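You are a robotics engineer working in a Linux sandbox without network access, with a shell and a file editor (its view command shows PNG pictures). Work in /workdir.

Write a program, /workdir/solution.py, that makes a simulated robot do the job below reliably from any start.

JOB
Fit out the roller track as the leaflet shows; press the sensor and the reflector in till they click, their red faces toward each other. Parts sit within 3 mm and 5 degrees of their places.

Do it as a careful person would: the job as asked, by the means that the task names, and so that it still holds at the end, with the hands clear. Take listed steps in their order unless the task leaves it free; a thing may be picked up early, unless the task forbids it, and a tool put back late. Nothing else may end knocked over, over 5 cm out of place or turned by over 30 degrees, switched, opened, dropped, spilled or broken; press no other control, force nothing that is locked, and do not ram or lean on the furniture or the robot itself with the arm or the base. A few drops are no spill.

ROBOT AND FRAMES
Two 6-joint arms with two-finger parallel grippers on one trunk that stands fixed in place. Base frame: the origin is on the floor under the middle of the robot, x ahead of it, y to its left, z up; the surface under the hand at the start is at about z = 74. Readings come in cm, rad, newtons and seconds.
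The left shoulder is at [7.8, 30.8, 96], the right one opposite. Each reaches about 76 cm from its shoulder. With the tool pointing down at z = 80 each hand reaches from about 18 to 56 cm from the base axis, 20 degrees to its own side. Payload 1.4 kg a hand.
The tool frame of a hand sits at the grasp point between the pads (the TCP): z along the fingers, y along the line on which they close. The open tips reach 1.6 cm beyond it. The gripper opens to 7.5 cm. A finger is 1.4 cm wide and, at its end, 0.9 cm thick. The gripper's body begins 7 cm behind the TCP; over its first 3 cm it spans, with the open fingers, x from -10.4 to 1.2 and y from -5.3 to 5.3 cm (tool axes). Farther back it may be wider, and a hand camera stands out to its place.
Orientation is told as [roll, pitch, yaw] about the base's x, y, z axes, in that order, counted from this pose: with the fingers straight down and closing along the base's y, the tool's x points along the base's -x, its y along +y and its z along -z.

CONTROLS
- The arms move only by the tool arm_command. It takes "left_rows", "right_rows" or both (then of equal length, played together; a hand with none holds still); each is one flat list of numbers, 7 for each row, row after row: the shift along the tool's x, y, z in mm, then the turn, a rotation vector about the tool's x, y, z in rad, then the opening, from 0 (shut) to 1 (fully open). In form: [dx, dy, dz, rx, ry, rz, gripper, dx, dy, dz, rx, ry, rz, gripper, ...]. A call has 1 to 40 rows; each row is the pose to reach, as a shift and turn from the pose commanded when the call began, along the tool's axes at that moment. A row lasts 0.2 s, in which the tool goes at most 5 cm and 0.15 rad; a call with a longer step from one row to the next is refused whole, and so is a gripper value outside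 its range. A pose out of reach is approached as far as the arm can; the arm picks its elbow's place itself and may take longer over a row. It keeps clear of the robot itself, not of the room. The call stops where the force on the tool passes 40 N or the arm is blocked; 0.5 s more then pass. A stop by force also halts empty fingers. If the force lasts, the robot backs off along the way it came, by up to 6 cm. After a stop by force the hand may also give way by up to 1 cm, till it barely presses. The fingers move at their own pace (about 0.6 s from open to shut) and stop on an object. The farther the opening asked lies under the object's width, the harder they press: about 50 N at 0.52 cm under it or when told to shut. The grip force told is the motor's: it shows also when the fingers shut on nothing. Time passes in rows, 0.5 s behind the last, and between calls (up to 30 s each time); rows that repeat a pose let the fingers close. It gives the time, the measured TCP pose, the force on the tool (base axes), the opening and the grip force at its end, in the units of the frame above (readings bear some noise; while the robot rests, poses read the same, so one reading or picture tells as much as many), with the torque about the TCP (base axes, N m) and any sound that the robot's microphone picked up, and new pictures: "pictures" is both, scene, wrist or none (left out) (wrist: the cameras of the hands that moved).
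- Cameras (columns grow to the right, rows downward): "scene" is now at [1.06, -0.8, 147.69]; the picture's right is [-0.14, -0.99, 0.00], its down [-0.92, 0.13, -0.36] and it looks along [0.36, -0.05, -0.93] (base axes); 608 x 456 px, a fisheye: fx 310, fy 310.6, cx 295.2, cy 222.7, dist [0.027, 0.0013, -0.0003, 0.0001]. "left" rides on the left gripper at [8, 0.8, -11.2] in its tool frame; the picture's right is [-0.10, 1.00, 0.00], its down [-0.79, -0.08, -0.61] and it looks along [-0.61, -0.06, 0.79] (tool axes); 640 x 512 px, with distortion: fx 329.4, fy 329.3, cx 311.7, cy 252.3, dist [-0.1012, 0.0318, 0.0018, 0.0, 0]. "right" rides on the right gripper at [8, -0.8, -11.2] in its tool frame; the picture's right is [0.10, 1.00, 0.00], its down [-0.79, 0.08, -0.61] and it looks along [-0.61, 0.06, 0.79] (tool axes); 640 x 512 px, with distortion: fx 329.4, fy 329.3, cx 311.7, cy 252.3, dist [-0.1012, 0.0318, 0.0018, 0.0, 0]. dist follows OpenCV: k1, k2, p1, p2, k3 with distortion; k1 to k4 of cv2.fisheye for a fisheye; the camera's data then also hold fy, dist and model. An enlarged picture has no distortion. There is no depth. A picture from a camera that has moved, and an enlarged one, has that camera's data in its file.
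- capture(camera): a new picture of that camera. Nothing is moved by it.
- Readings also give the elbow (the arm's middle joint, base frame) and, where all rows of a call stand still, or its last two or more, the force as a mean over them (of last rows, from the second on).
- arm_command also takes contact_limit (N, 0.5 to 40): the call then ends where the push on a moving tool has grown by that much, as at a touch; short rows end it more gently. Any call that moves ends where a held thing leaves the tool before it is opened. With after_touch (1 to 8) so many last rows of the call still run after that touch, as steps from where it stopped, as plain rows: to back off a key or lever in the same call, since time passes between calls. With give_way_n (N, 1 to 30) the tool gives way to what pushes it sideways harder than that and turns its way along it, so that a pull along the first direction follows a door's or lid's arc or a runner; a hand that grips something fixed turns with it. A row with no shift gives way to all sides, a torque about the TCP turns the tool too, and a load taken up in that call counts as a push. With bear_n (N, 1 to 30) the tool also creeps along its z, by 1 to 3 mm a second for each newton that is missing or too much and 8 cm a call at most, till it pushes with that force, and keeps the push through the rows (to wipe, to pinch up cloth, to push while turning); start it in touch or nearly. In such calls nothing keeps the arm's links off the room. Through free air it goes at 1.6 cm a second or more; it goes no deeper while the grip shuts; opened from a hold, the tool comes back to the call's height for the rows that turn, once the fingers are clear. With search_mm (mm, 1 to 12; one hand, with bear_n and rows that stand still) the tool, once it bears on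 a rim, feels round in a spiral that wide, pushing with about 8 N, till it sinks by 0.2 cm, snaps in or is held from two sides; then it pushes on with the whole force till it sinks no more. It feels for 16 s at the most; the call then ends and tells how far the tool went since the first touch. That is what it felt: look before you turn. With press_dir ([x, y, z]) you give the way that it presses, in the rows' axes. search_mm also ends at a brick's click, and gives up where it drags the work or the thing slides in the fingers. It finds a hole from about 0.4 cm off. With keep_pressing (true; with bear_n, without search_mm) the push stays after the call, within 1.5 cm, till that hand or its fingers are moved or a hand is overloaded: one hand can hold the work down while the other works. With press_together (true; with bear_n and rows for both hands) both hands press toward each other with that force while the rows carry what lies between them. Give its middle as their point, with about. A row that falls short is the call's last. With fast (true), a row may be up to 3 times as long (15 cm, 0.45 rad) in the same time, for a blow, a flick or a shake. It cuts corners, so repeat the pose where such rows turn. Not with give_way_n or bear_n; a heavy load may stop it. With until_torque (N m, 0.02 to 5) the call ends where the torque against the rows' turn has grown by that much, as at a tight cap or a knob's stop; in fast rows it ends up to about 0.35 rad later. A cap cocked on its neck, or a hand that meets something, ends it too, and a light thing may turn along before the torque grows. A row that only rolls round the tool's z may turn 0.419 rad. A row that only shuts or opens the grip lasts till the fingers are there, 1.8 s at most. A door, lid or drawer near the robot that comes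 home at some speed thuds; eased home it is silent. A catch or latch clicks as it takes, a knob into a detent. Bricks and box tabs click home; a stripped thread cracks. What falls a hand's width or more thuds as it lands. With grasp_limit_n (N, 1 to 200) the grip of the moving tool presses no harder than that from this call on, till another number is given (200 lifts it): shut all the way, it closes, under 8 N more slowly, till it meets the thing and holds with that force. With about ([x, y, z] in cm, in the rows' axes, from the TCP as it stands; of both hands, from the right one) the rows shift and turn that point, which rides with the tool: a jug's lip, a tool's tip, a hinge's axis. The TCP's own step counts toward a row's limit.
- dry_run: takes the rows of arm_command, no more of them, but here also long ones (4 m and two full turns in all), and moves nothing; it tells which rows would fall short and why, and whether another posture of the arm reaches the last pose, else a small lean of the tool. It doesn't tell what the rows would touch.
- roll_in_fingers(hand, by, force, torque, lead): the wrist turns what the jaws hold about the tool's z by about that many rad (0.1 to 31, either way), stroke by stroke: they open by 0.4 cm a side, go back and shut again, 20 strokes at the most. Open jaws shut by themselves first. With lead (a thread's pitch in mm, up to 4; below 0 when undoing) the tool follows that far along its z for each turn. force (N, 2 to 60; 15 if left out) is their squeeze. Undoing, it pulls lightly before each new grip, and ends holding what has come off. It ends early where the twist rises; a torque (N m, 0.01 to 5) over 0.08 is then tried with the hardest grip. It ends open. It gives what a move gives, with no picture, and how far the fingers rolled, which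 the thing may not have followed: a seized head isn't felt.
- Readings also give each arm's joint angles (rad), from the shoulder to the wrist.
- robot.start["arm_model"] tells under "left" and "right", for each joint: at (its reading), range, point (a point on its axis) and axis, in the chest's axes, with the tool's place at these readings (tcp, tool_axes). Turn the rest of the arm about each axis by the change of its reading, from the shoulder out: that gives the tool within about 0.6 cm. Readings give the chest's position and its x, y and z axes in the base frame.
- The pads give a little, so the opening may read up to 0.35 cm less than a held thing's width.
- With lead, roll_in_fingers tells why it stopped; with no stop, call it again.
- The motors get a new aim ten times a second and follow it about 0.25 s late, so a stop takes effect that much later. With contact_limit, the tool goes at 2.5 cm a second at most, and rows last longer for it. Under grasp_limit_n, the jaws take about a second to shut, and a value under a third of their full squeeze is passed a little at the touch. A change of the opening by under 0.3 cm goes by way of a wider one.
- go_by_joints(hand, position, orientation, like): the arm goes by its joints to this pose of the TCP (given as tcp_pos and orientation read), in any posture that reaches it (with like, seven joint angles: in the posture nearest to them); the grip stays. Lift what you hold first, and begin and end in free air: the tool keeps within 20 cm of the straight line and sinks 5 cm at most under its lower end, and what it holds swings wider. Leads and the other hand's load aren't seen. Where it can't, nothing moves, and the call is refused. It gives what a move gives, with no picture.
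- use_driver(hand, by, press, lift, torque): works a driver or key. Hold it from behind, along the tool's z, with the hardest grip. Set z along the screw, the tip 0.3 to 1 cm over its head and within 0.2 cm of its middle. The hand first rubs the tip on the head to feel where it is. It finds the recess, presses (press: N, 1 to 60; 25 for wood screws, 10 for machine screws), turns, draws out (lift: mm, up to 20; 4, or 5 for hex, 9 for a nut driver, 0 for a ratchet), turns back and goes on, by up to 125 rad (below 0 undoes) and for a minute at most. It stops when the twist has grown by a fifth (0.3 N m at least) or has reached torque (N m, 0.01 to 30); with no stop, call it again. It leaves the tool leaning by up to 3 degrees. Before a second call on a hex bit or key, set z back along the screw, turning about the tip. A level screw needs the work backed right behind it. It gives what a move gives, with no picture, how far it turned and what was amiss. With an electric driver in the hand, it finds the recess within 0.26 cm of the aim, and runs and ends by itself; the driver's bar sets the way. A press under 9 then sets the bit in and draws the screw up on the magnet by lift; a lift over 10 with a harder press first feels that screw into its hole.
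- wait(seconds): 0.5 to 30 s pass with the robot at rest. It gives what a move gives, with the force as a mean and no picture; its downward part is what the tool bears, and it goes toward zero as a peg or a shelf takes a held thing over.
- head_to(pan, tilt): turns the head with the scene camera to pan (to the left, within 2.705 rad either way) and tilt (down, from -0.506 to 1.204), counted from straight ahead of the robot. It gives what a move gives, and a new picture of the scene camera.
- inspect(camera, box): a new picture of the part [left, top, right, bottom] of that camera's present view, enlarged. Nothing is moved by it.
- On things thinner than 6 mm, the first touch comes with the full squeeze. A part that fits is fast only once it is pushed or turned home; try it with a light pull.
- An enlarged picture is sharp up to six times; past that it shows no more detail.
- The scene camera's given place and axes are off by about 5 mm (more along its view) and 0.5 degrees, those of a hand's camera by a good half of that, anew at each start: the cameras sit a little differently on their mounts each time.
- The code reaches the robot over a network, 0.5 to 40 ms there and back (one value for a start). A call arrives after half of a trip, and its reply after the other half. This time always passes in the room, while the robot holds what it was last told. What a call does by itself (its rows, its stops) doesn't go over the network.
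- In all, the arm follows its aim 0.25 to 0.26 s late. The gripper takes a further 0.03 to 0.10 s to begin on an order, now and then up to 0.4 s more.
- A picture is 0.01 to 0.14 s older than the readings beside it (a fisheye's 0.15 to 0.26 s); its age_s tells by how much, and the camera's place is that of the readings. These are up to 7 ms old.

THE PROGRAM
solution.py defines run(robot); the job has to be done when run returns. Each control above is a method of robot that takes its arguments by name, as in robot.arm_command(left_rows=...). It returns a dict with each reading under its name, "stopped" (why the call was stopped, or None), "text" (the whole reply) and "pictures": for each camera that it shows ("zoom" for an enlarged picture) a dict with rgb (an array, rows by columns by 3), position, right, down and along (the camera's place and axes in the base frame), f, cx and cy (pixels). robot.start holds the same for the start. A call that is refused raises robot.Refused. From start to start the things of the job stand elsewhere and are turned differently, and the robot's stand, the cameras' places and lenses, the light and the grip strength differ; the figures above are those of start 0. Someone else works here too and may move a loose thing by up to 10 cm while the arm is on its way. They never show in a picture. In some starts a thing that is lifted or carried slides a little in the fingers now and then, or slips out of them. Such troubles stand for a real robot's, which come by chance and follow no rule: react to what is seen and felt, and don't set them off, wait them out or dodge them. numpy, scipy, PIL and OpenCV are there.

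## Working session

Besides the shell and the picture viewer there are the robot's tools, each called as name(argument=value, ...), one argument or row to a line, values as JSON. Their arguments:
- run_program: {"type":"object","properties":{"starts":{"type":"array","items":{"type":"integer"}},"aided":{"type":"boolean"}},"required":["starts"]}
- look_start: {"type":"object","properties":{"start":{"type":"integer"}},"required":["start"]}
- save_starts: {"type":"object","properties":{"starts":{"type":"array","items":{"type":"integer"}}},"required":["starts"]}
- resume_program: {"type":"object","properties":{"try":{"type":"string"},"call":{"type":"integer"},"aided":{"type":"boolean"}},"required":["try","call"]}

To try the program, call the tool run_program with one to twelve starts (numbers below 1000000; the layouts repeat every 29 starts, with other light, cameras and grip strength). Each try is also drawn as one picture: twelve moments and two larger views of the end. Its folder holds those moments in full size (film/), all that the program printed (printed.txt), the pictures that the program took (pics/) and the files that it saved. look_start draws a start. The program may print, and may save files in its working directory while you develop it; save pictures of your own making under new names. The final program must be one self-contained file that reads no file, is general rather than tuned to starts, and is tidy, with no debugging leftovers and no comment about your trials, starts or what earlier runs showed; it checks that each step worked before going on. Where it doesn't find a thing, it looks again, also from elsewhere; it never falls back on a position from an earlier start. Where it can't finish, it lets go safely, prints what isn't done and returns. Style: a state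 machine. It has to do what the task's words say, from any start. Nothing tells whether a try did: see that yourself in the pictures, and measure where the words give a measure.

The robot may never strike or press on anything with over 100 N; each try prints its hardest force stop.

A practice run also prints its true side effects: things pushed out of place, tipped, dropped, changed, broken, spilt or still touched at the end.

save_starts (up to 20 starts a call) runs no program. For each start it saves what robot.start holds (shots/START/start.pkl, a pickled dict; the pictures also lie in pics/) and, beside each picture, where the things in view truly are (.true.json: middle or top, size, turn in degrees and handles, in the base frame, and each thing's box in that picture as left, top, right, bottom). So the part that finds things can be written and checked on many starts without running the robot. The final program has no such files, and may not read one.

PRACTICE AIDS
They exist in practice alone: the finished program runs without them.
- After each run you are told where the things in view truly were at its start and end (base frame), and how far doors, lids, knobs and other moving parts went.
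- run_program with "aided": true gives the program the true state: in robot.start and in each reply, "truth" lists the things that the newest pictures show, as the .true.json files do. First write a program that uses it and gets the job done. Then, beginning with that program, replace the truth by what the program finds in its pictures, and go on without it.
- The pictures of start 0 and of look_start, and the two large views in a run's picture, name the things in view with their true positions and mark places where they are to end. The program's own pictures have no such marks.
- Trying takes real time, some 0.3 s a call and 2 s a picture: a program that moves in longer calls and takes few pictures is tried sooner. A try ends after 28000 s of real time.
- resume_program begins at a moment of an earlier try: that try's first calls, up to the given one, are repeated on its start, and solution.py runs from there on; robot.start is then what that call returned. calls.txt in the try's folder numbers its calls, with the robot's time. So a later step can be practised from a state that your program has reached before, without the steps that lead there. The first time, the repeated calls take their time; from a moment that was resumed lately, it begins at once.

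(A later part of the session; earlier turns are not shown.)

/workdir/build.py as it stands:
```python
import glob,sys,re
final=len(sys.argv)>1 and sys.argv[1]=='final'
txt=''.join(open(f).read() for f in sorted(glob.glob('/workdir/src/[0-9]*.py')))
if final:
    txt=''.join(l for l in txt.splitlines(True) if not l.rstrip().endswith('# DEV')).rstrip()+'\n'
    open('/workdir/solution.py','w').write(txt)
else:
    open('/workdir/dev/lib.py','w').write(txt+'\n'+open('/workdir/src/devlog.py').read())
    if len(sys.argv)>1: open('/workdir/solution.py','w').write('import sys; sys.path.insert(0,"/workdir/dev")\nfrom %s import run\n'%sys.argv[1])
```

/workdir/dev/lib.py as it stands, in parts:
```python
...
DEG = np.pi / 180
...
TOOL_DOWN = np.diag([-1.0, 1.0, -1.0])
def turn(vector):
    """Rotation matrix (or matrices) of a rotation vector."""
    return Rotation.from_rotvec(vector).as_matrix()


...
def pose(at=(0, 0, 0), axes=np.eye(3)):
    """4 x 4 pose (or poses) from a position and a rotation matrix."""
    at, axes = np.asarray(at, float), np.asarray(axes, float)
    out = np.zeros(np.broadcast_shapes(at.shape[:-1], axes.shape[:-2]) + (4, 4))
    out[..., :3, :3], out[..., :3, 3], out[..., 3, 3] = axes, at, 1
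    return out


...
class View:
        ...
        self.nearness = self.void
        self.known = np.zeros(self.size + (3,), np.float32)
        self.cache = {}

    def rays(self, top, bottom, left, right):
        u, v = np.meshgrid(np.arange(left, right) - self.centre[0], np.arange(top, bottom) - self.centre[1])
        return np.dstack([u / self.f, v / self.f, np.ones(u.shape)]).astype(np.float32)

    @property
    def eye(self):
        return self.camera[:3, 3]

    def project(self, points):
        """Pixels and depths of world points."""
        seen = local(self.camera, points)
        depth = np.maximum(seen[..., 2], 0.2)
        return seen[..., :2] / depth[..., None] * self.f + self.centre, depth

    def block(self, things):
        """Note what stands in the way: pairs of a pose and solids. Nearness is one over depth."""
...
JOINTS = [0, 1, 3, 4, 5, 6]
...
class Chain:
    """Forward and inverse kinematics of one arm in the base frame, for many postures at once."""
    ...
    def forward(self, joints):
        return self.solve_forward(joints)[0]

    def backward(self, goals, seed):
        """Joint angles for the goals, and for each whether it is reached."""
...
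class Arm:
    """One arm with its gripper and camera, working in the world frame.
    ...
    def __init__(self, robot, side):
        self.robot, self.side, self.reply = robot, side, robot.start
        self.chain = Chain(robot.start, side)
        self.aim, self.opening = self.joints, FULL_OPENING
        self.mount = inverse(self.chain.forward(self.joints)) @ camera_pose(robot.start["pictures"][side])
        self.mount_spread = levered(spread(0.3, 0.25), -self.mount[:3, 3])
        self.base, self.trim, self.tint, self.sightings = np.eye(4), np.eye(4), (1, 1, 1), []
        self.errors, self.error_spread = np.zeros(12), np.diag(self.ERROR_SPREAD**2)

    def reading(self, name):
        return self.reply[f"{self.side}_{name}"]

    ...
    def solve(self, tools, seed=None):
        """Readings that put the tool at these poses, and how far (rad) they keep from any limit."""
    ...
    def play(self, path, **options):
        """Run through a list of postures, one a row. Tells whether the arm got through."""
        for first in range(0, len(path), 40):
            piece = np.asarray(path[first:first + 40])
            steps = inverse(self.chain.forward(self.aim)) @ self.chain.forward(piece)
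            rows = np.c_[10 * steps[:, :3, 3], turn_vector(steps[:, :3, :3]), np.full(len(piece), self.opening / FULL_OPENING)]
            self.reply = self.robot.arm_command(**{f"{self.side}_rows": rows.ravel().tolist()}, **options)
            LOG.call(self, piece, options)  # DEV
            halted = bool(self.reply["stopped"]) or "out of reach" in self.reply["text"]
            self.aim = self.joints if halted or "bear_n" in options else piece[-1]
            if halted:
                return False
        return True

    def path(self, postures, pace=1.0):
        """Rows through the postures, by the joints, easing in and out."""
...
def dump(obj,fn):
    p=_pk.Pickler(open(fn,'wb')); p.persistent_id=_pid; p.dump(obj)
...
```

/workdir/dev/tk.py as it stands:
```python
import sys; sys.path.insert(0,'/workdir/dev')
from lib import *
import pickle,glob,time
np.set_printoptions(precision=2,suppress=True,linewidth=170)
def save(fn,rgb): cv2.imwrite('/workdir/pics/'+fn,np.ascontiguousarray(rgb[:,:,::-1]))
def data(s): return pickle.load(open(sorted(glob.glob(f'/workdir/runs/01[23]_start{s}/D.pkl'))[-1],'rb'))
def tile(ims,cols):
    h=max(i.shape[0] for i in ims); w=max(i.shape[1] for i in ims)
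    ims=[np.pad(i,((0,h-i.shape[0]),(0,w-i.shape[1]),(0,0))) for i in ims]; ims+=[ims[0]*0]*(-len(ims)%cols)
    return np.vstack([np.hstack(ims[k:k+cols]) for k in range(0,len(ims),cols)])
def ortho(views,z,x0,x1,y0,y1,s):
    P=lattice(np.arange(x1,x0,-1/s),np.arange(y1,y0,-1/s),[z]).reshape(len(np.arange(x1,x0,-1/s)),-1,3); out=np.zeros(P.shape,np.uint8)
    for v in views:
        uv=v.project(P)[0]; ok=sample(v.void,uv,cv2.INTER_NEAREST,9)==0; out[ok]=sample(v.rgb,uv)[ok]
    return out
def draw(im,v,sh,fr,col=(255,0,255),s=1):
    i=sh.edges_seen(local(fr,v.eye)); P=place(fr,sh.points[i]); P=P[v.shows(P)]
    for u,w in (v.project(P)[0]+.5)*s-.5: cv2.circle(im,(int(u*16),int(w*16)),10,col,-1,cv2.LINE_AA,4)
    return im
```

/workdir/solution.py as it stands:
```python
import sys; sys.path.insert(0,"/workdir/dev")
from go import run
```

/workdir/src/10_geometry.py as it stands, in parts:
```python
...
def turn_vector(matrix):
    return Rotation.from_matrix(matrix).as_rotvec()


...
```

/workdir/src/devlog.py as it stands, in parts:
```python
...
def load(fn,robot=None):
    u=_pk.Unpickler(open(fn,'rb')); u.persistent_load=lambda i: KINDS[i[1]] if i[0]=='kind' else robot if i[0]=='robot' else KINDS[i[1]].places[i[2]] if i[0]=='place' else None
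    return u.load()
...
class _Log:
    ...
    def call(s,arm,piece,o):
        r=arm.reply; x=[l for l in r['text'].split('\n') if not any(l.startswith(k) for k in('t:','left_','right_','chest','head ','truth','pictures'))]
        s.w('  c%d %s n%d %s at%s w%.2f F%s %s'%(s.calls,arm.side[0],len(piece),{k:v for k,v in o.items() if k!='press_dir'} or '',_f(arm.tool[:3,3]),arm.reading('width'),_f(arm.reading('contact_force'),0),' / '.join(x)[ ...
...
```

```bash
cd /workdir; wc runs/014_start1/log.txt; head -150 runs/014_start1/log.txt | cut -c1-260
```

```text
  643 11228 61716 runs/014_start1/log.txt
== find_track call 0 t 0 real 0
  c1 l n15  at[5.33 55.11 99.57] w7.50 F[2 -1 0] left joints allow a turn about the tool's z of: [2.094, -2.094]
  c2 r n15  at[5.30 -55.08 99.42] w7.49 F[1 5 -5] right joints allow a turn about the tool's z of: [2.094, -2.094]
  f001 track e0.78 p1.00 s1.00 at[44.79 8.94 74.88][-0.2 0.1 -0.1] sd[0.020 0.007 0.030]
  f002 leaflet e0.65 p1.00 s1.00 at[14.52 -0.76 0.04][0.0 -0.0 -2.6] sd[0.037 0.028 0.036]
== survey call 5 t 8 real 19
  f003 survey bra [-12.5 3.6 1.2] m0.62; bra [-4.5 47.3 1.0] m0.56; ste [10.2 33.4 1.8] m0.59; ste [16.2 26.0 1.2] m0.59; ste [24.8 36.2 1.2] m0.54; ste [2.3 25.4 1.8] m0.52; ste [0.5 -1.5 1.9] m0.42; sid [6.8 -30.4 0.9] m0.76; sid [1.2 -25.2 0.9] m0.76; end [
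== calibrate call 14 t 14 real 55
  c15 l n18  at[-2.06 12.37 17.95] w7.50 F[-3 -0 -1] left joints allow a turn about the tool's z of: [2.094, -2.094]
  f004 mount e0.64 p1.00 s0.55 at[0.40 0.05 -0.06][-0.0 0.2 -0.0] sd[0.011 0.010 0.027]
  f005 locate e0.34 p1.00 s0.59 at[0.20 2.74 0.20][-1.2 0.0 3.8] sd[0.011 0.014 0.019]
  c17 l n7  at[-1.01 -5.71 15.19] w7.50 F[-3 2 0] left joints allow a turn about the tool's z of: [2.793, -1.222]
  f006 mount e0.63 p1.00 s0.55 at[0.00 -0.00 -0.01][0.0 0.1 0.0] sd[0.010 0.010 0.023]
  f007 locate e0.17 p1.00 s0.49 at[4.01 5.29 3.66][1.6 -3.6 -3.7] sd[0.024 0.013 0.033]
  c19 l n13  at[0.18 21.68 15.21] w7.50 F[6 0 1] left joints allow a turn about the tool's z of: [1.222, -2.967]
  f008 mount e0.64 p1.00 s0.55 at[0.00 0.00 0.01][-0.0 0.0 -0.0] sd[0.010 0.009 0.022]
  f009 locate e0.77 p1.00 s0.44 at[1.10 -0.89 0.86][-3.0 -0.4 3.5] sd[0.008 0.008 0.015]
  c21 l n9  at[-2.88 4.04 13.83] w7.50 F[4 -1 1] left joints allow a turn about the tool's z of: [0.873, -3.316]
  f010 locate e0.74 p1.00 s0.33 at[0.04 -0.40 -0.03][-0.6 0.1 -0.2] sd[0.006 0.012 0.014]
  c23 l n28  at[-39.68 45.49 25.86] w7.50 F[1 1 -0] left joints allow a turn about the tool's z of: [2.094, -2.094]
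  c24 r n23  at[-2.17 -12.17 18.17] w7.49 F[0 0 -0] right joints allow a turn about the tool's z of: [2.094, -2.094]
  f011 mount e0.61 p1.00 s0.55 at[0.09 0.23 0.10][0.0 0.1 -0.0] sd[0.012 0.010 0.030]
  f012 locate e0.64 p1.00 s0.55 at[0.34 0.03 0.18][0.9 0.7 -2.9] sd[0.008 0.011 0.017]
  c26 r n8  at[-0.07 -22.03 14.80] w7.49 F[0 0 -2] right joints allow a turn about the tool's z of: [2.967, -1.222]
  f013 locate e0.57 p1.00 s0.29 at[0.01 -0.31 -0.14][-0.1 -0.1 0.2] sd[0.020 0.027 0.050]
  c28 r n8  at[-3.09 -4.01 14.09] w7.49 F[-5 -6 -1] right joints allow a turn about the tool's z of: [3.316, -0.873]
  f014 locate e0.69 p1.00 s0.48 at[0.03 0.22 0.19][0.0 -0.5 -0.1] sd[0.005 0.008 0.013]
== choose call 29 t 78 real 114
  MOVE steel roller left from [0.5 -1.5 1.9] to [-3.7 29.0 1.7] ASIDE cost 5.2 tilt 14/15 gap 0.80
== approach call 29 t 78 real 122
  c30 r n31  at[-39.26 -63.81 25.73] w7.49 F[-0 -2 1] right joints allow a turn about the tool's z of: [2.094, -2.094]
  c31 l n24  at[-0.10 -0.27 11.63] w7.50 F[-4 2 -0] left joints allow a turn about the tool's z of: [1.396, -2.793]
  c32 l n3  at[0.09 -0.41 10.35] w7.50 F[1 -0 4] left joints allow a turn about the tool's z of: [1.396, -2.793]
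  f015 locate e0.74 p1.00 s0.36 at[-0.05 -0.12 -0.05][-0.4 0.0 -0.0] sd[0.006 0.011 0.012]
  f016 part steel roller e0.68 p0.98 s1.00 at[0.61 -1.38 2.03][0.8 -0.5 110.1] sd[0.024 0.059 0.101]
  c34 l n5  at[0.15 -0.43 5.87] w3.78 F[-8 4 0] left joints allow a turn about the tool's z of: [1.396, -2.793]
  c35 l n1  at[0.06 -0.47 5.91] w3.78 F[-2 1 0] left joints allow a turn about the tool's z of: [1.396, -2.793]
  c36 l n1  at[0.25 -0.38 6.08] w3.78 F[-5 2 -0] left joints allow a turn about the tool's z of: [1.396, -2.793]
  f017 locate e0.68 p1.00 s0.26 at[0.02 0.08 0.02][-0.1 -0.1 0.0] sd[0.004 0.009 0.006]
  f018 part steel roller e0.65 p0.95 s1.00 at[0.58 -1.32 2.07][0.9 -0.7 110.1] sd[0.018 0.055 0.071]
== grasp call 37 t 107 real 148
  c38 l n1  at[0.34 -0.48 6.02] w3.78 F[5 -4 -0] left joints allow a turn about the tool's z of: [1.396, -2.793]
  c39 l n1  at[0.09 -0.34 5.59] w3.78 F[1 -1 1] left joints allow a turn about the tool's z of: [1.396, -2.793]
  c40 l n1  at[0.16 -0.37 5.63] w3.78 F[-0 0 0] left joints allow a turn about the tool's z of: [1.396, -2.793]
  c41 l n8 {'contact_limit': 15} at[0.39 -0.27 3.74] w3.77 F[1 -1 1] left joints allow a turn about the tool's z of: [1.396, -2.793]
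  c42 l n1 {'contact_limit': 15} at[0.32 -0.28 3.67] w3.77 F[-2 1 3] left joints allow a turn about the tool's z of: [1.396, -2.793]
  c43 l n1 {'contact_limit': 15} at[0.32 -0.44 3.70] w3.77 F[-9 4 6] left joints allow a turn about the tool's z of: [1.396, -2.793]
  # at grip [-0.10 0.12 -0.55][0.1 0.2 0.2]
  c44 l n4  at[0.38 -0.44 3.60] w2.05 F[-2 0 4] left joints allow a turn about the tool's z of: [1.396, -2.793]
  c45 l n7  at[-0.17 -0.14 4.83] w2.05 F[1 -0 -2] left joints allow a turn about the tool's z of: [1.396, -2.793]
== carry call 45 t 118 real 157
  c46 l n5  at[-0.10 -0.16 10.72] w2.05 F[-7 3 -1] left joints allow a turn about the tool's z of: [1.396, -2.793]
  c47 l n35  at[-3.78 27.71 6.73] w2.05 F[-2 -1 0] left joints allow a turn about the tool's z of: [3.665, -0.524]
  c48 l n3  at[-3.69 27.73 5.46] w2.05 F[-1 -0 3] left joints allow a turn about the tool's z of: [3.665, -0.524]
== align call 48 t 128 real 168
  f019 locate e0.62 p1.00 s0.19 at[0.10 0.27 -0.18][0.3 0.0 0.2] sd[0.036 0.012 0.058]
  f020 held steel roller e0.53 p0.97 s0.75 at[-3.72 28.40 4.05][-1.5 1.9 89.1] sd[0.017 0.059 0.062]
  # align [0.03 0.60 -1.51][2.2 -0.0 0.9]
  c50 l n5  at[-3.71 28.02 3.83] w2.05 F[0 -0 1] left joints allow a turn about the tool's z of: [3.665, -0.524]
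  c51 l n1  at[-3.77 28.14 3.79] w2.05 F[-4 -0 0] left joints allow a turn about the tool's z of: [3.665, -0.524]
  c52 l n1  at[-3.78 28.18 3.86] w2.05 F[4 1 -2] left joints allow a turn about the tool's z of: [3.665, -0.524]
  c53 l n1  at[-3.69 27.98 3.79] w2.05 F[0 1 -0] left joints allow a turn about the tool's z of: [3.665, -0.524]
  c54 l n1  at[-3.74 28.04 3.86] w2.05 F[1 -1 -1] left joints allow a turn about the tool's z of: [3.665, -0.524]
  f021 locate e0.65 p1.00 s0.18 at[-0.10 -0.16 0.07][-0.1 -0.1 -0.2] sd[0.035 0.012 0.053]
  f022 held steel roller e0.55 p0.96 s0.75 at[-3.75 29.17 2.44][0.6 0.0 90.2] sd[0.014 0.062 0.061]
  # align [0.07 -0.17 0.10][-0.4 -0.0 -0.2]
  c56 l n1  at[-3.72 27.97 3.88] w2.05 F[-0 -0 -2] left joints allow a turn about the tool's z of: [3.665, -0.524]
  c57 l n1  at[-3.56 28.00 4.02] w2.05 F[-0 -0 -2] left joints allow a turn about the tool's z of: [3.665, -0.524]
  c58 l n1  at[-3.53 28.08 4.02] w2.05 F[-1 0 -1] left joints allow a turn about the tool's z of: [3.665, -0.524]
  c59 l n1  at[-3.59 27.99 3.98] w2.05 F[1 1 -1] left joints allow a turn about the tool's z of: [3.665, -0.524]
  c60 l n1  at[-3.79 27.96 3.91] w2.05 F[1 -0 -0] left joints allow a turn about the tool's z of: [3.665, -0.524]
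  f023 locate e0.66 p1.00 s0.18 at[-0.05 -0.05 -0.03][0.1 0.0 -0.1] sd[0.035 0.012 0.054]
  f024 held steel roller e0.54 p0.96 s0.75 at[-3.82 28.98 2.49][0.2 0.5 90.0] sd[0.015 0.062 0.063]
  # align [0.14 0.02 0.05][0.2 -0.0 -0.0]
  c62 l n1  at[-3.78 28.02 3.91] w2.05 F[-1 -0 -0] left joints allow a turn about the tool's z of: [3.665, -0.524]
  c63 l n1  at[-3.68 28.04 3.94] w2.05 F[-2 -0 -0] left joints allow a turn about the tool's z of: [3.665, -0.524]
  f025 locate e0.67 p1.00 s0.18 at[0.00 0.04 -0.04][-0.0 0.1 0.1] sd[0.035 0.011 0.053]
  f026 held steel roller e0.54 p0.96 s0.75 at[-3.68 28.99 2.57][0.2 0.2 90.0] sd[0.015 0.063 0.062]
  # align [-0.01 0.01 -0.03][-0.0 0.0 -0.0]
== insert call 64 t 140 real 188
  c65 l n11 {'contact_limit': 8} at[-3.41 28.05 3.54] w2.05 F[-0 1 3] left joints allow a turn about the tool's z of: [3.665, -0.524]
  # inserted [-0.26 -0.04 -0.43][-0.1 0.5 -0.1]
== release call 65 t 144 real 191
  c66 l n4  at[-3.51 28.03 3.17] w2.95 F[-0 0 1] left joints allow a turn about the tool's z of: [3.665, -0.524]
  c67 l n7  at[-3.50 28.07 5.61] w2.95 F[4 0 -2] left joints allow a turn about the tool's z of: [3.665, -0.524]
  c68 l n4  at[-3.56 28.07 7.96] w7.50 F[-0 -0 -2] left joints allow a turn about the tool's z of: [3.665, -0.524]
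== check call 68 t 149 real 195
  f027 locate e0.63 p1.00 s0.23 at[0.12 0.06 0.00][0.0 0.0 0.2] sd[0.037 0.012 0.058]
  f028 part steel roller e0.51 p0.99 s1.00 at[-3.46 29.15 1.77][-0.0 0.1 90.1] sd[0.013 0.070 0.101]
  # placed [-0.22 -0.15 -0.08][0.1 0.0 -0.1]
== choose call 69 t 149 real 198
  MOVE reflector right from [-1.1 -14.8 3.7] to [-11.6 -14.0 1.0] ASIDE cost 2.0 tilt 0/0 gap 0.80
== approach call 69 t 149 real 204
  c70 l n14  at[-39.53 45.33 25.43] w7.50 F[1 -4 -3] left joints allow a turn about the tool's z of: [2.094, -2.094]
  c71 r n22  at[-1.29 -14.87 11.71] w7.49 F[-3 -3 0] right joints allow a turn about the tool's z of: [1.92, -2.094]
  f029 locate e0.66 p1.00 s0.48 at[-0.17 0.03 -0.09][-0.0 0.3 -0.0] sd[0.007 0.009 0.013]
  f030 part reflector e0.72 p0.65 s1.00 at[-1.09 -14.66 1.81][0.4 -0.8 121.7] sd[0.061 0.046 0.128]
  c73 r n5  at[-0.78 -14.52 7.82] w2.67 F[-7 -4 1] right joints allow a turn about the tool's z of: [1.92, -2.094]
  c74 r n1  at[-1.08 -14.66 7.39] w2.67 F[3 3 -0] right joints allow a turn about the tool's z of: [2.094, -2.094]
  c75 r n1  at[-1.20 -14.74 7.29] w2.67 F[1 1 -0] right joints allow a turn about the tool's z of: [2.094, -2.094]
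  c76 r n1  at[-1.16 -14.71 7.51] w2.67 F[2 2 -1] right joints allow a turn about the tool's z of: [1.92, -2.094]
  f031 locate e0.67 p1.00 s0.43 at[0.05 0.04 0.19][0.1 -0.1 0.1] sd[0.006 0.009 0.011]
  f032 part reflector e0.57 p0.60 s1.00 at[-1.06 -14.72 1.84][-0.6 -0.8 121.2] sd[0.052 0.042 0.107]
== grasp call 77 t 171 real 224
  c78 r n1  at[-1.21 -14.76 7.25] w2.67 F[1 -0 0] right joints allow a turn about the tool's z of: [1.92, -2.094]
  c79 r n1  at[-1.14 -14.78 7.25] w2.67 F[-0 0 -0] right joints allow a turn about the tool's z of: [1.92, -2.094]
  c80 r n9 {'contact_limit': 15} at[-0.82 -14.46 5.41] w2.67 F[4 1 2] right joints allow a turn about the tool's z of: [1.92, -2.094]
  c81 r n2 {'contact_limit': 15} at[-1.16 -14.71 4.73] w2.67 F[6 4 -0] right joints allow a turn about the tool's z of: [1.92, -2.094]
  c82 r n1 {'contact_limit': 15} at[-1.10 -14.78 4.58] w2.67 F[-3 -1 0] right joints allow a turn about the tool's z of: [1.92, -2.094]
  # at grip [0.01 0.05 0.06][0.2 -0.1 0.3]
  c83 r n4  at[-1.06 -14.77 4.55] w1.03 F[2 1 1] right joints allow a turn about the tool's z of: [1.92, -2.094]
  c84 r n7  at[-1.31 -14.92 6.74] w1.03 F[-5 -2 -2] right joints allow a turn about the tool's z of: [1.92, -2.094]
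== carry call 84 t 181 real 232
  c85 r n4  at[-1.27 -14.93 11.38] w1.03 F[-1 -1 -2] right joints allow a turn about the tool's z of: [1.92, -2.094]
  c86 r n21  at[-11.60 -14.02 8.07] w0.97 F[2 0 0] right joints allow a turn about the tool's z of: [0.175, -3.84]
  c87 r n3  at[-11.51 -14.01 6.47] w0.97 F[-0 -1 1] right joints allow a turn about the tool's z of: [0.175, -3.84]
== align call 87 t 188 real 238
  f033 locate e0.66 p1.00 s0.23 at[-0.26 0.11 -0.03][0.4 -0.3 0.3] sd[0.020 0.011 0.026]
  f034 held reflector e0.63 p0.50 s0.53 at[-11.29 -13.91 3.60][0.0 -0.3 30.1] sd[0.047 0.062 0.109]
  # align [-0.31 -0.09 -1.75][-0.1 0.3 -0.1]
  c89 r n5  at[-11.59 -14.15 4.97] w0.97 F[-0 0 1] right joints allow a turn about the tool's z of: [0.175, -3.84]
  c90 r n1  at[-11.61 -14.07 4.87] w0.97 F[0 -2 1] right joints allow a turn about the tool's z of: [0.175, -3.84]
  c91 r n1  at[-11.61 -14.07 4.87] w0.97 F[1 -1 1] right joints allow a turn about the tool's z of: [0.175, -3.84]
  c92 r n1  at[-11.52 -14.10 4.87] w0.97 F[0 0 1] right joints allow a turn about the tool's z of: [0.175, -3.84]
  c93 r n1  at[-11.59 -14.11 4.84] w0.97 F[1 -0 1] right joints allow a turn about the tool's z of: [0.175, -3.84]
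  f035 locate e0.64 p1.00 s0.20 at[-0.01 -0.06 0.01][-0.1 -0.1 0.0] sd[0.022 0.013 0.029]
  f036 held reflector e0.68 p0.47 s0.53 at[-11.57 -13.99 1.69][-0.1 0.0 30.2] sd[0.043 0.056 0.097]
  # align [-0.03 -0.01 0.16][0.1 -0.0 -0.2]
== insert call 94 t 194 real 251
  c95 r n10 {'contact_limit': 8} at[-11.52 -14.02 4.13] w0.97 F[-4 -2 2] right joints allow a turn about the tool's z of: [0.175, -3.84]
  # inserted [-0.10 -0.05 0.01][-0.2 0.0 0.0]
== release call 95 t 199 real 254
  c96 r n4  at[-11.55 -14.05 3.90] w1.78 F[-0 -0 2] right joints allow a turn about the tool's z of: [0.175, -3.84]
  c97 r n7  at[-11.86 -14.16 6.32] w1.78 F[-1 -1 -1] right joints allow a turn about the tool's z of: [0.175, -3.84]
  c98 r n4  at[-11.97 -14.22 8.89] w7.49 F[4 2 -2] right joints allow a turn about the tool's z of: [0.175, -3.84] / heard: thud, thud
== check call 98 t 204 real 259
  f037 locate e0.66 p1.00 s0.23 at[0.08 -0.02 0.02][-0.1 0.0 -0.2] sd[0.021 0.012 0.028]
  f038 part reflector e0.05 p0.13 s1.00 at[-11.26 -13.84 1.01][-0.1 0.2 30.3] sd[0.118 0.134 0.145]
  # placed [-0.34 -0.16 -0.01][0.1 -0.2 -0.3]
== choose call 99 t 204 real 263
  MOVE brake roller left from [-12.5 3.6 1.2] to [0.0 5.3 4.5] cost 0.0 tilt 0/0 gap 0.80
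== approach call 99 t 204 real 265
  c100 r n3  at[-11.77 -14.14 11.88] w7.49 F[1 -0 -3] right joints allow a turn about the tool's z of: [0.175, -3.84]
  c101 r n20  at[-39.34 -64.26 26.04] w7.49 F[1 2 -5] right joints allow a turn about the tool's z of: [2.094, -2.094]
  c102 l n28  at[-12.47 3.59 10.73] w7.50 F[2 -1 1] left joints allow a turn about the tool's z of: [1.047, -3.142]
  c103 l n3  at[-12.47 3.60 9.22] w7.50 F[-2 2 1] left joints allow a turn about the tool's z of: [1.047, -3.142]
  f039 locate e0.77 p1.00 s0.25 at[-0.10 0.13 -0.16][-0.2 0.4 0.1] sd[0.010 0.013 0.015]
  f040 part brake roller e0.73 p0.99 s1.00 at[-12.46 3.57 1.18][0.2 -0.2 83.2] sd[0.013 0.033 0.094]
  c105 l n5  at[-12.46 3.47 4.93] w3.79 F[-2 1 2] left joints allow a turn about the tool's z of: [1.047, -3.142]
  f041 locate e0.75 p1.00 s0.18 at[0.00 -0.05 0.05][0.1 -0.1 -0.1] sd[0.010 0.014 0.017]
```

View /workdir/runs/014_start1/film.png

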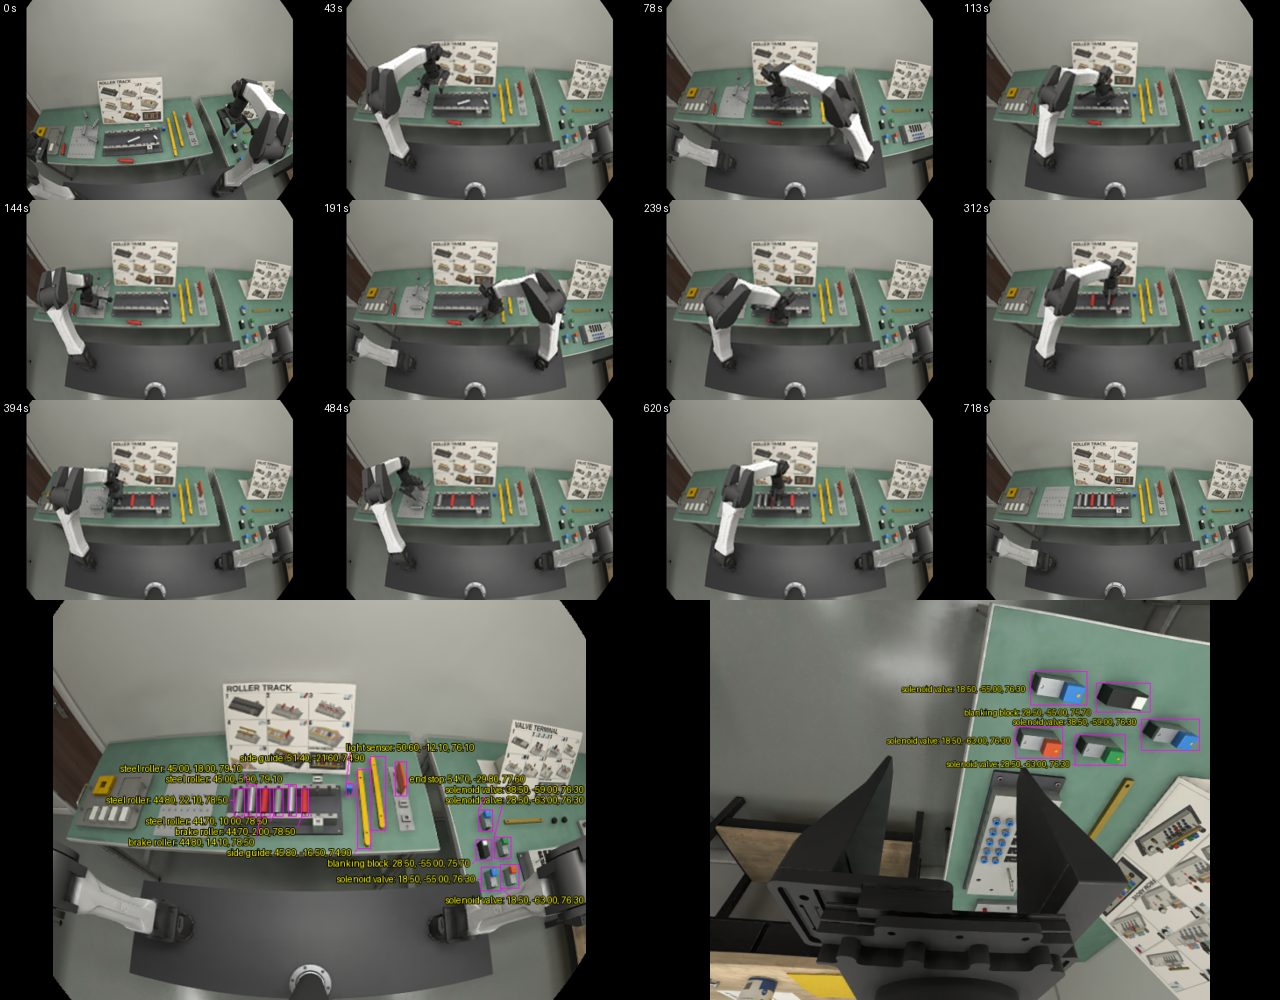

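```bash
cd /workdir; python - <<'EOF'
p='/workdir/src/devlog.py'; s=open(p).read()
s=s.replace("for k in('t:','left_','right_',","for k in('t:','left joints allow','right joints allow','left_','right_',")
open(p,'w').write(s)
EOF
sed -i -E 's/(left|right) joints allow a turn about the tool.s z of: \[[^]]*\]//' runs/014_start1/log.txt; sed -n '150,$p' runs/014_start1/log.txt | grep -E "MOVE|at grip|inserted|seated|placed|searched|heard|stopped|held thing|slip|reach|left the|== (recover|survey)" | cut -c1-330
```

```text
  # at grip [-0.01 -0.04 -0.00][0.1 0.1 -0.0]
  c130 l n17 {'contact_limit': 8} at[-0.23 5.29 5.92] w2.05 F[-5 1 0]  / stopped in row 11 (left hand): the force on the tool changed by as much as was asked; the commanded pose now lies on the row's line, as far along as the tool got
  # inserted [0.14 0.01 -0.73][0.1 -0.1 0.1]
  # searched [-0.04 0.16 0.24][0.9 1.3 0.1]
  # seated [-0.10 0.04 -0.06][0.7 -0.0 0.0]
  # placed [0.01 0.03 -0.21][0.0 -1.0 -0.1]
  MOVE brake roller left from [-4.5 47.3 1.0] to [0.0 -6.7 4.5] cost 0.8 tilt 14/15 gap 0.80
  # at grip [0.06 0.05 0.18][0.2 -0.2 0.3]
  c182 l n18 {'contact_limit': 8} at[-0.10 -6.93 6.73] w2.04 F[-7 5 -0]  / stopped in row 12 (left hand): the force on the tool changed by as much as was asked; the commanded pose now lies on the row's line, as far along as the tool got
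  # inserted [-0.12 0.22 -1.37][0.3 -0.0 0.5]
  # searched [0.01 0.42 -0.60][-1.9 2.5 1.1]
  # seated [-0.17 0.16 -0.80][-3.1 6.3 1.1]
  # placed [0.25 0.06 -0.30][-0.0 -1.4 0.1]
  MOVE steel roller left from [10.2 33.4 1.8] to [0.0 13.3 4.5] cost 0.2 tilt 14/15 gap 0.80
  # at grip [-0.09 0.02 0.16][-0.1 0.2 -0.0]
  c237 l n18 {'contact_limit': 8} at[-0.26 13.27 5.38] w2.02 F[-1 1 1]  / stopped in row 18 (left hand): the force on the tool changed by as much as was asked; the commanded pose now lies on the row's line, as far along as the tool got
  # inserted [-0.02 0.03 -0.37][0.2 -0.4 0.0]
  # seated [0.09 0.02 -0.31][1.2 0.4 0.0]
  # placed [0.08 0.01 -0.30][-0.0 -1.1 0.0]
  MOVE steel roller left from [2.3 25.4 1.8] to [0.0 9.3 4.5] cost 1.5 tilt 0/0 gap 0.80
  # at grip [0.04 0.04 0.01][-0.1 0.2 0.1]
  c256 l n15  at[1.66 24.21 8.98] w0.00 F[-4 -2 0]  / stopped in row 4 (left hand): the held thing left the tool; the commanded pose is now the measured one
== recover call 256 t 451 real 557
== survey call 256 t 451 real 557
  MOVE steel roller left from [1.9 25.5 1.8] to [0.0 9.3 4.5] cost 1.5 tilt 0/0 gap 0.80
  # at grip [-0.02 0.04 -0.07][0.2 0.0 -0.2]
  c315 l n20 {'contact_limit': 8} at[-0.09 9.29 7.39] w2.03 F[1 -0 -0]  / stopped in row 2 (left hand): the force on the tool changed by as much as was asked; the commanded pose now lies on the row's line, as far along as the tool got
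  # inserted [-0.03 0.01 -1.86][0.0 0.3 -0.3]
  # searched [-0.26 0.05 -0.52][0.5 1.1 -0.1]
  # seated [-0.24 0.02 -0.83][0.2 6.3 -0.1]
  # placed [-0.23 0.03 -0.78][-0.0 5.9 -0.2]
  MOVE steel roller left from [-3.5 29.2 1.7] to [0.0 1.3 4.5] cost 1.0 tilt 0/0 gap 0.80
  # at grip [-0.04 -0.10 -0.04][-0.1 0.3 -0.1]
  c353 l n19 {'contact_limit': 8} at[0.21 1.34 7.17] w2.02 F[-2 0 -0]  / stopped in row 3 (left hand): the force on the tool changed by as much as was asked; the commanded pose now lies on the row's line, as far along as the tool got
  # inserted [-0.11 -0.04 -1.67][0.2 0.3 -0.2]
  # searched [-0.05 0.03 0.20][0.1 0.8 -0.0]
  # seated [-0.01 0.06 -0.12][-0.8 -0.4 0.3]
  # placed [0.09 0.05 -0.27][-0.0 -1.3 0.1]
  MOVE steel roller left from [16.3 26.1 1.1] to [0.0 -2.7 4.5] cost 4.1 tilt 31/37 gap 0.80
  # at grip [-0.04 0.15 0.18][-0.0 0.1 0.1]
  c400 l n18 {'contact_limit': 8} at[-0.51 -2.77 6.79] w2.03 F[-1 -0 0]  / stopped in row 11 (left hand): the force on the tool changed by as much as was asked; the commanded pose now lies on the row's line, as far along as the tool got
  # inserted [-0.20 0.06 -1.32][-0.2 0.3 0.1]
  c401 l n3 {'bear_n': 10, 'search_mm': 3} at[-0.58 -2.80 6.15] w2.03 F[-1 -1 2]  / the left tool went since the first touch: [-0.07, 0.01, -0.59] / stopped in row 3 (left hand): it sank and bears again, or is held from two sides; the commanded pose is now the measured one
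  # searched [-0.13 0.08 -0.68][-1.2 1.1 0.4]
  # seated [-0.45 0.09 -0.81][-1.4 5.6 0.9]
  # placed [0.37 0.08 -0.81][0.0 4.5 0.7]
  MOVE steel roller left from [24.8 36.2 1.2] to [0.0 -10.7 4.5] cost 5.6 tilt 45/45 gap 0.80
  c420 l n8 {'contact_limit': 15} at[24.35 36.04 3.28] w3.80 F[-4 -1 0]  / stopped in row 6 (left hand): the force on the tool changed by as much as was asked; the commanded pose now lies on the row's line, as far along as the tool got
  # at grip [0.17 0.04 -0.92][0.2 -1.0 0.1]
  c423 l n31  at[-9.20 12.27 24.52] w0.01 F[3 -1 2]  / heard: thud, thud / stopped in row 19 (left hand): the held thing left the tool; the commanded pose is now the measured one
== recover call 423 t 714 real 898
== survey call 423 t 714 real 898
```

```bash
cd /workdir/dev; cat > t.py <<'EOF'
from tk import *
fs=sorted(glob.glob('/workdir/runs/014_start1/dbg/s*.pkl'))
for f in fs[5:40:3]:
    job,n=load(f); a=job.arms[0]
    r=a.reply; T=a.chain.forward(a.joints); o=r['left_orientation']
    Rm=Rotation.from_euler('xyz',o).as_matrix()@TOOL_DOWN
    print(n,r['left_joint angles'],np.round(T[:3,3]-r['left_tcp_pos'],3),np.round(turn_vector(T[:3,:3]@Rm.T)/DEG,2),np.round((a.aim-a.joints)/DEG,2))
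print(r['text']); print(r['left_tcp_pos'],r['left_orientation'])
EOF
python t.py; head -30 ../runs/014_start1/calls.txt | cut -c1-200
```

```text
grasp [0.49, 0.754, 0.0, 1.501, 0.686, 1.349, -0.656] [ 0.01  0.05 -0.05] [0.04 0.1  0.01] [-0.1   0.11 -0.14  0.01  0.12 -0.23]
insert [-0.208, 0.548, 0.0, 1.957, 0.574, 1.801, 1.419] [-0.03  0.03 -0.05] [-0.02  0.09 -0.03] [ 0.05 -0.06 -0.64  0.31  0.28  0.1 ]
approach [-0.208, 0.466, 0.0, 1.895, 0.723, 1.803, 1.422] [ 0.01  0.04 -0.02] [0.05 0.02 0.06] [ 0.03 -0.66 -0.32  0.29  0.13 -0.12]
carry [-1.595, 0.054, 0.0, 1.707, 1.344, 1.574, 0.003] [ 0.04  0.02 -0.03] [ 0.1   0.01 -0.03] [-0.29 -0.23 -0.4   0.34 -0.18 -0.17]
release [-1.595, 0.054, 0.0, 1.707, 1.344, 1.574, 0.003] [ 0.04  0.02 -0.03] [ 0.1   0.01 -0.03] [-0.29 -0.23 -0.4   0.34 -0.18 -0.17]
choose [-1.595, 0.054, 0.0, 1.707, 1.344, 1.574, 0.003] [ 0.04  0.02 -0.03] [ 0.1   0.01 -0.03] [-0.29 -0.23 -0.4   0.34 -0.18 -0.17]
align [0.337, 0.817, 0.0, 1.29, 1.018, 1.511, 0.391] [ 0.   -0.01 -0.  ] [-0.04  0.02 -0.02] [-0.32  0.32 -0.05 -0.1   0.12 -0.07]
check [0.33, 0.805, 0.0, 1.368, 0.963, 1.508, 0.394] [ 0.02  0.06 -0.06] [ 0.04 -0.01  0.04] [-0.03 -2.46 -3.3   3.99 -0.4  -0.21]
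grasp [-0.684, 0.712, 0.0, 1.616, 0.579, 1.389, -0.49] [ 0.03 -0.01 -0.02] [ 0.03 -0.06 -0.  ] [ 0.35 -2.56 -1.37  2.47 -1.05  0.79]
insert [0.609, 0.85, 0.0, 1.281, 0.796, 1.665, 0.653] [ 0.    0.05 -0.04] [0.05 0.12 0.14] [ 0.09 -2.45 -3.21  3.69  0.06 -0.11]
approach [0.637, 0.806, 0.0, 1.309, 0.782, 1.703, 0.677] [ 0.01  0.04 -0.03] [-0.01  0.1  -0.05] [ 0.04 -2.13 -3.59  5.99  1.3  -1.28]
carry [-0.267, 1.012, 0.0, 1.059, 0.853, 1.461, -0.22] [0.06 0.01 0.06] [ 0.01 -0.13  0.02] [-0.01 -1.21 -8.42  8.32  1.6  -1.  ]
t: 385.1
left_tcp_pos: [54.17, 42.31, 79.04]
left_orientation: [-0.059, -0.234, 0.042]
left_contact_force: [0.2, -1.1, -2.0]
left_wrist_torque: [-0.03, -0.03, -0.02]
left_width: 2.02
left_grip_force: 53.8
left_joint angles: [-0.267, 1.012, 0.0, 1.059, 0.853, 1.461, -0.22]
left_elbow: [29.71, 36.78, 110.08]
right_tcp_pos: [5.1, -55.35, 99.55]
right_orientation: [-0.002, -0.04, -1.599]
right_contact_force: [-0.1, -0.6, -0.2]
right_wrist_torque: [0.01, 0.02, 0.0]
right_width: 7.49
right_grip_force: 0.0
right_joint angles: [-1.604, 0.061, 0.0, 1.695, 1.346, 1.573, -0.005]
right_elbow: [5.93, -33.49, 122.53]
left joints allow a turn about the tool's z of: [1.745, -2.269]
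chest position: [0.02, 0.0, 95.98]
chest axes: [[1.0, 0.0, 0.0], [0.0, 1.0, 0.0], [0.0, 0.0, 1.0]]
head pan, tilt: [0.0, 1.0]
[54.17, 42.31, 79.04] [-0.059, -0.234, 0.042]
1 3.6 s arm_command
2 7.1 s arm_command
3 8.3 s head_to
4 11.4 s inspect
5 12.7 s inspect
6 14.5 s head_to
7 14.6 s inspect
8 14.7 s inspect
9 14.7 s inspect
10 14.7 s inspect
11 14.7 s inspect
12 14.8 s inspect
13 14.8 s inspect
14 14.8 s inspect
15 42.9 s arm_command
16 42.9 s capture
17 47.0 s arm_command
18 47.0 s capture
19 51.6 s arm_command
20 51.6 s capture
21 56.2 s arm_command
22 56.3 s capture
23 64.7 s arm_command
24 70.0 s arm_command
25 70.0 s capture
26 74.5 s arm_command
27 74.5 s capture
28 78.2 s arm_command
29 78.2 s capture
30 94.2 s arm_command
```

```bash
cd /workdir; python - <<'EOF'
p='/workdir/src/40_arm.py'; s=open(p).read()
s=s.replace('''        self.robot, self.side, self.reply = robot, side, robot.start
        self.chain = Chain(robot.start, side)
        self.aim,''','''        self.robot, self.side, self.chain = robot, side, Chain(robot.start, side)
        self.take_readings(robot.start)
        self.aim,''')
s=s.replace('''    @property
    def joints(self):
        return np.array(self.reading("joint angles"))[JOINTS]
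''','''    def take_readings(self, reply):
        """The joints' readings are rounded coarsely, so they are refined from the tool's pose."""
        self.reply = reply
        tool = pose(self.reading("tcp_pos"), Rotation.from_euler("xyz", self.reading("orientation")).as_matrix() @ TOOL_DOWN)
        self.joints = self.chain.backward(tool, np.array(self.reading("joint angles"))[JOINTS])[0]
''')
s=s.replace('''self.reply = self.robot.arm_command(**{f"{self.side}_rows": rows.ravel().tolist()}, **options)''','''self.take_readings(self.robot.arm_command(**{f"{self.side}_rows": rows.ravel().tolist()}, **options))''')
open(p,'w').write(s)
EOF
cat > dev/exp2.py <<'EOF'
from lib import *
import pickle
def run(robot):
    D=[]; rng=np.random.default_rng(1)
    try:
        arms=[Arm(robot,s) for s in('left','right')]
        for a in arms: a.play(a.path([a.aim,a.PARKED]))
        for a,at,pitch in((arms[0],(42,12,92),0),(arms[1],(48,-8,92),15),(arms[0],(33,25,90),0)):
            q,room=a.solve(pose(at,turn(-Y*pitch*DEG)@TOOL_DOWN)); a.play(a.path([a.aim,q])); D.append((a.side,0,a.aim.copy(),a.joints.copy(),None))
            for k in range(90):
                n=int(rng.choice([1,3,8])); amp=rng.choice([.25,.7,1.6],6)
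                step=rng.uniform(-1,1,6)*amp*DEG-.15*(a.aim-q)
                a.play(a.aim+np.outer(np.arange(1,n+1)/n,step)); j=a.joints.copy(); j2=None
                if k%6==0: a.play([a.aim]*5); j2=a.joints.copy()
                D.append((a.side,n,a.aim.copy(),j,j2))
            a.play(a.path([a.aim,a.PARKED]))
    finally: pickle.dump(D,open('D.pkl','wb'))
EOF
python build.py exp2; grep -n "c13[0-9] " runs/014_start1/log.txt | cut -c1-300
```

```text
186:  c130 l n17 {'contact_limit': 8} at[-0.23 5.29 5.92] w2.05 F[-5 1 0]  / stopped in row 11 (left hand): the force on the tool changed by as much as was asked; the commanded pose now lies on the row's line, as far along as the tool got
188:  c131 l n3 {'bear_n': 10, 'search_mm': 3} at[-0.05 5.14 4.95] w2.05 F[3 -0 12]  / the left tool went since the first touch: [0.0, -0.02, -0.12]
194:  c133 l n4  at[-0.38 5.60 4.31] w2.91 F[-4 1 8] 
195:  c134 l n7  at[-0.75 5.71 5.03] w2.91 F[-0 1 -1] 
196:  c135 l n4  at[-0.96 5.71 7.65] w7.49 F[1 0 -2] 
204:  c137 l n13  at[-5.33 47.38 9.64] w7.49 F[1 -1 -1] 
205:  c138 l n3  at[-5.22 47.50 7.20] w7.49 F[-1 -1 2] 
```

run_program(
  starts=[1],
)

```text
start 1: the program ran to its end; ended at 474 s after 323 calls; force stops 0; side effects: none; picture: runs/015_start1/film.png
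truly, at the start (base frame, cm): steel roller middle [45.3, 7.3, 75.9], turned -160.0 degrees; steel roller middle [60.6, 34.5, 75.5], turned -110.0 degrees; brake roller middle [40.1, 55.9, 75.1], turned 97.0 degrees; steel roller middle [47.1, 34.2, 75.7], turned -28.0 degrees; steel roller middle [69.6, 45.1, 75.1], turned 122.0 degrees; brake roller middle [32.2, 12.3, 75.1], turned -7.0 degrees; steel roller middle [55.0, 42.1, 75.7], turned 89.0 degrees; side guide middle [45.8, -16.5, 74.9], turned 0.0 degrees; side guide middle [51.4, -21.6, 74.9], turned 0.0 degrees; end stop middle [54.7, -29.8, 77.6], turned -90.0 degrees; light sensor middle [50.6, -12.1, 76.1], turned -94.0 degrees; reflector middle [43.7, -6.1, 77.2], turned 30.0 degrees; blanking block middle [28.5, -55.0, 75.7], turned -90.0 degrees; solenoid valve middle [18.5, -55.0, 76.3], turned -90.0 degrees; solenoid valve middle [38.5, -59.0, 76.3], turned -90.0 degrees; solenoid valve middle [28.5, -63.0, 76.3], turned -90.0 degrees
truly, at the end (base frame, cm): steel roller middle [45.3, 7.3, 75.9], turned -160.0 degrees; steel roller middle [60.6, 34.5, 75.5], turned -110.0 degrees; brake roller middle [40.1, 55.9, 75.1], turned 97.0 degrees; steel roller middle [47.1, 34.2, 75.7], turned -28.0 degrees; steel roller middle [69.6, 45.1, 75.1], turned 122.0 degrees; brake roller middle [32.2, 12.3, 75.1], turned -7.0 degrees; steel roller middle [55.0, 42.1, 75.7], turned 89.0 degrees; side guide middle [45.8, -16.5, 74.9], turned 0.0 degrees; side guide middle [51.4, -21.6, 74.9], turned 0.0 degrees; end stop middle [54.7, -29.8, 77.6], turned -90.0 degrees; light sensor middle [50.6, -12.1, 76.1], turned -94.0 degrees; reflector middle [43.7, -6.1, 77.2], turned 30.0 degrees; solenoid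 valve middle [18.5, -55.0, 76.3], turned -90.0 degrees; solenoid valve middle [18.5, -63.0, 76.3], turned -90.0 degrees; blanking block middle [28.5, -55.0, 75.7], turned -90.0 degrees; solenoid valve middle [28.5, -63.0, 76.3], turned -90.0 degrees
```

```bash
cd /workdir/dev; cat > t.py <<'EOF'
from tk import *
D=pickle.load(open('/workdir/runs/015_start1/D.pkl','rb'))
ims=[]
for b in range(3):
    d=D[b*91:(b+1)*91]; A=np.array([x[2] for x in d])/DEG; Q=np.array([x[3] for x in d])/DEG; n=np.array([x[1] for x in d])[1:]
    pre=A[1:]-Q[:-1]; post=(A-Q)[1:]
    print('creep',np.abs(np.array([x[4]-x[3] for x in d if x[4] is not None])/DEG).mean(0))
    for j in range(6):
        im=np.full((240,240,3),255,np.uint8); cv2.line(im,(120,0),(120,240),(200,200,200)); cv2.line(im,(0,120),(240,120),(200,200,200))
        for v in (-.5,.5): cv2.line(im,(0,int(120-v*130)),(240,int(120-v*130)),(225,225,225))
        for x,y,m in zip(pre[:,j],post[:,j],n): cv2.circle(im,(int(120+x*60),int(120-y*130)),2,{1:(255,0,0),3:(0,160,0),8:(0,0,255)}[m],-1)
        ims.append(im)
save('show.png',tile(ims,6))
EOF
python t.py
```

```text
creep [0.04 0.05 0.07 0.06 0.03 0.03]
creep [0.02 0.03 0.05 0.04 0.02 0.04]
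creep [0.02 0.02 0.03 0.02 0.01 0.02]
```

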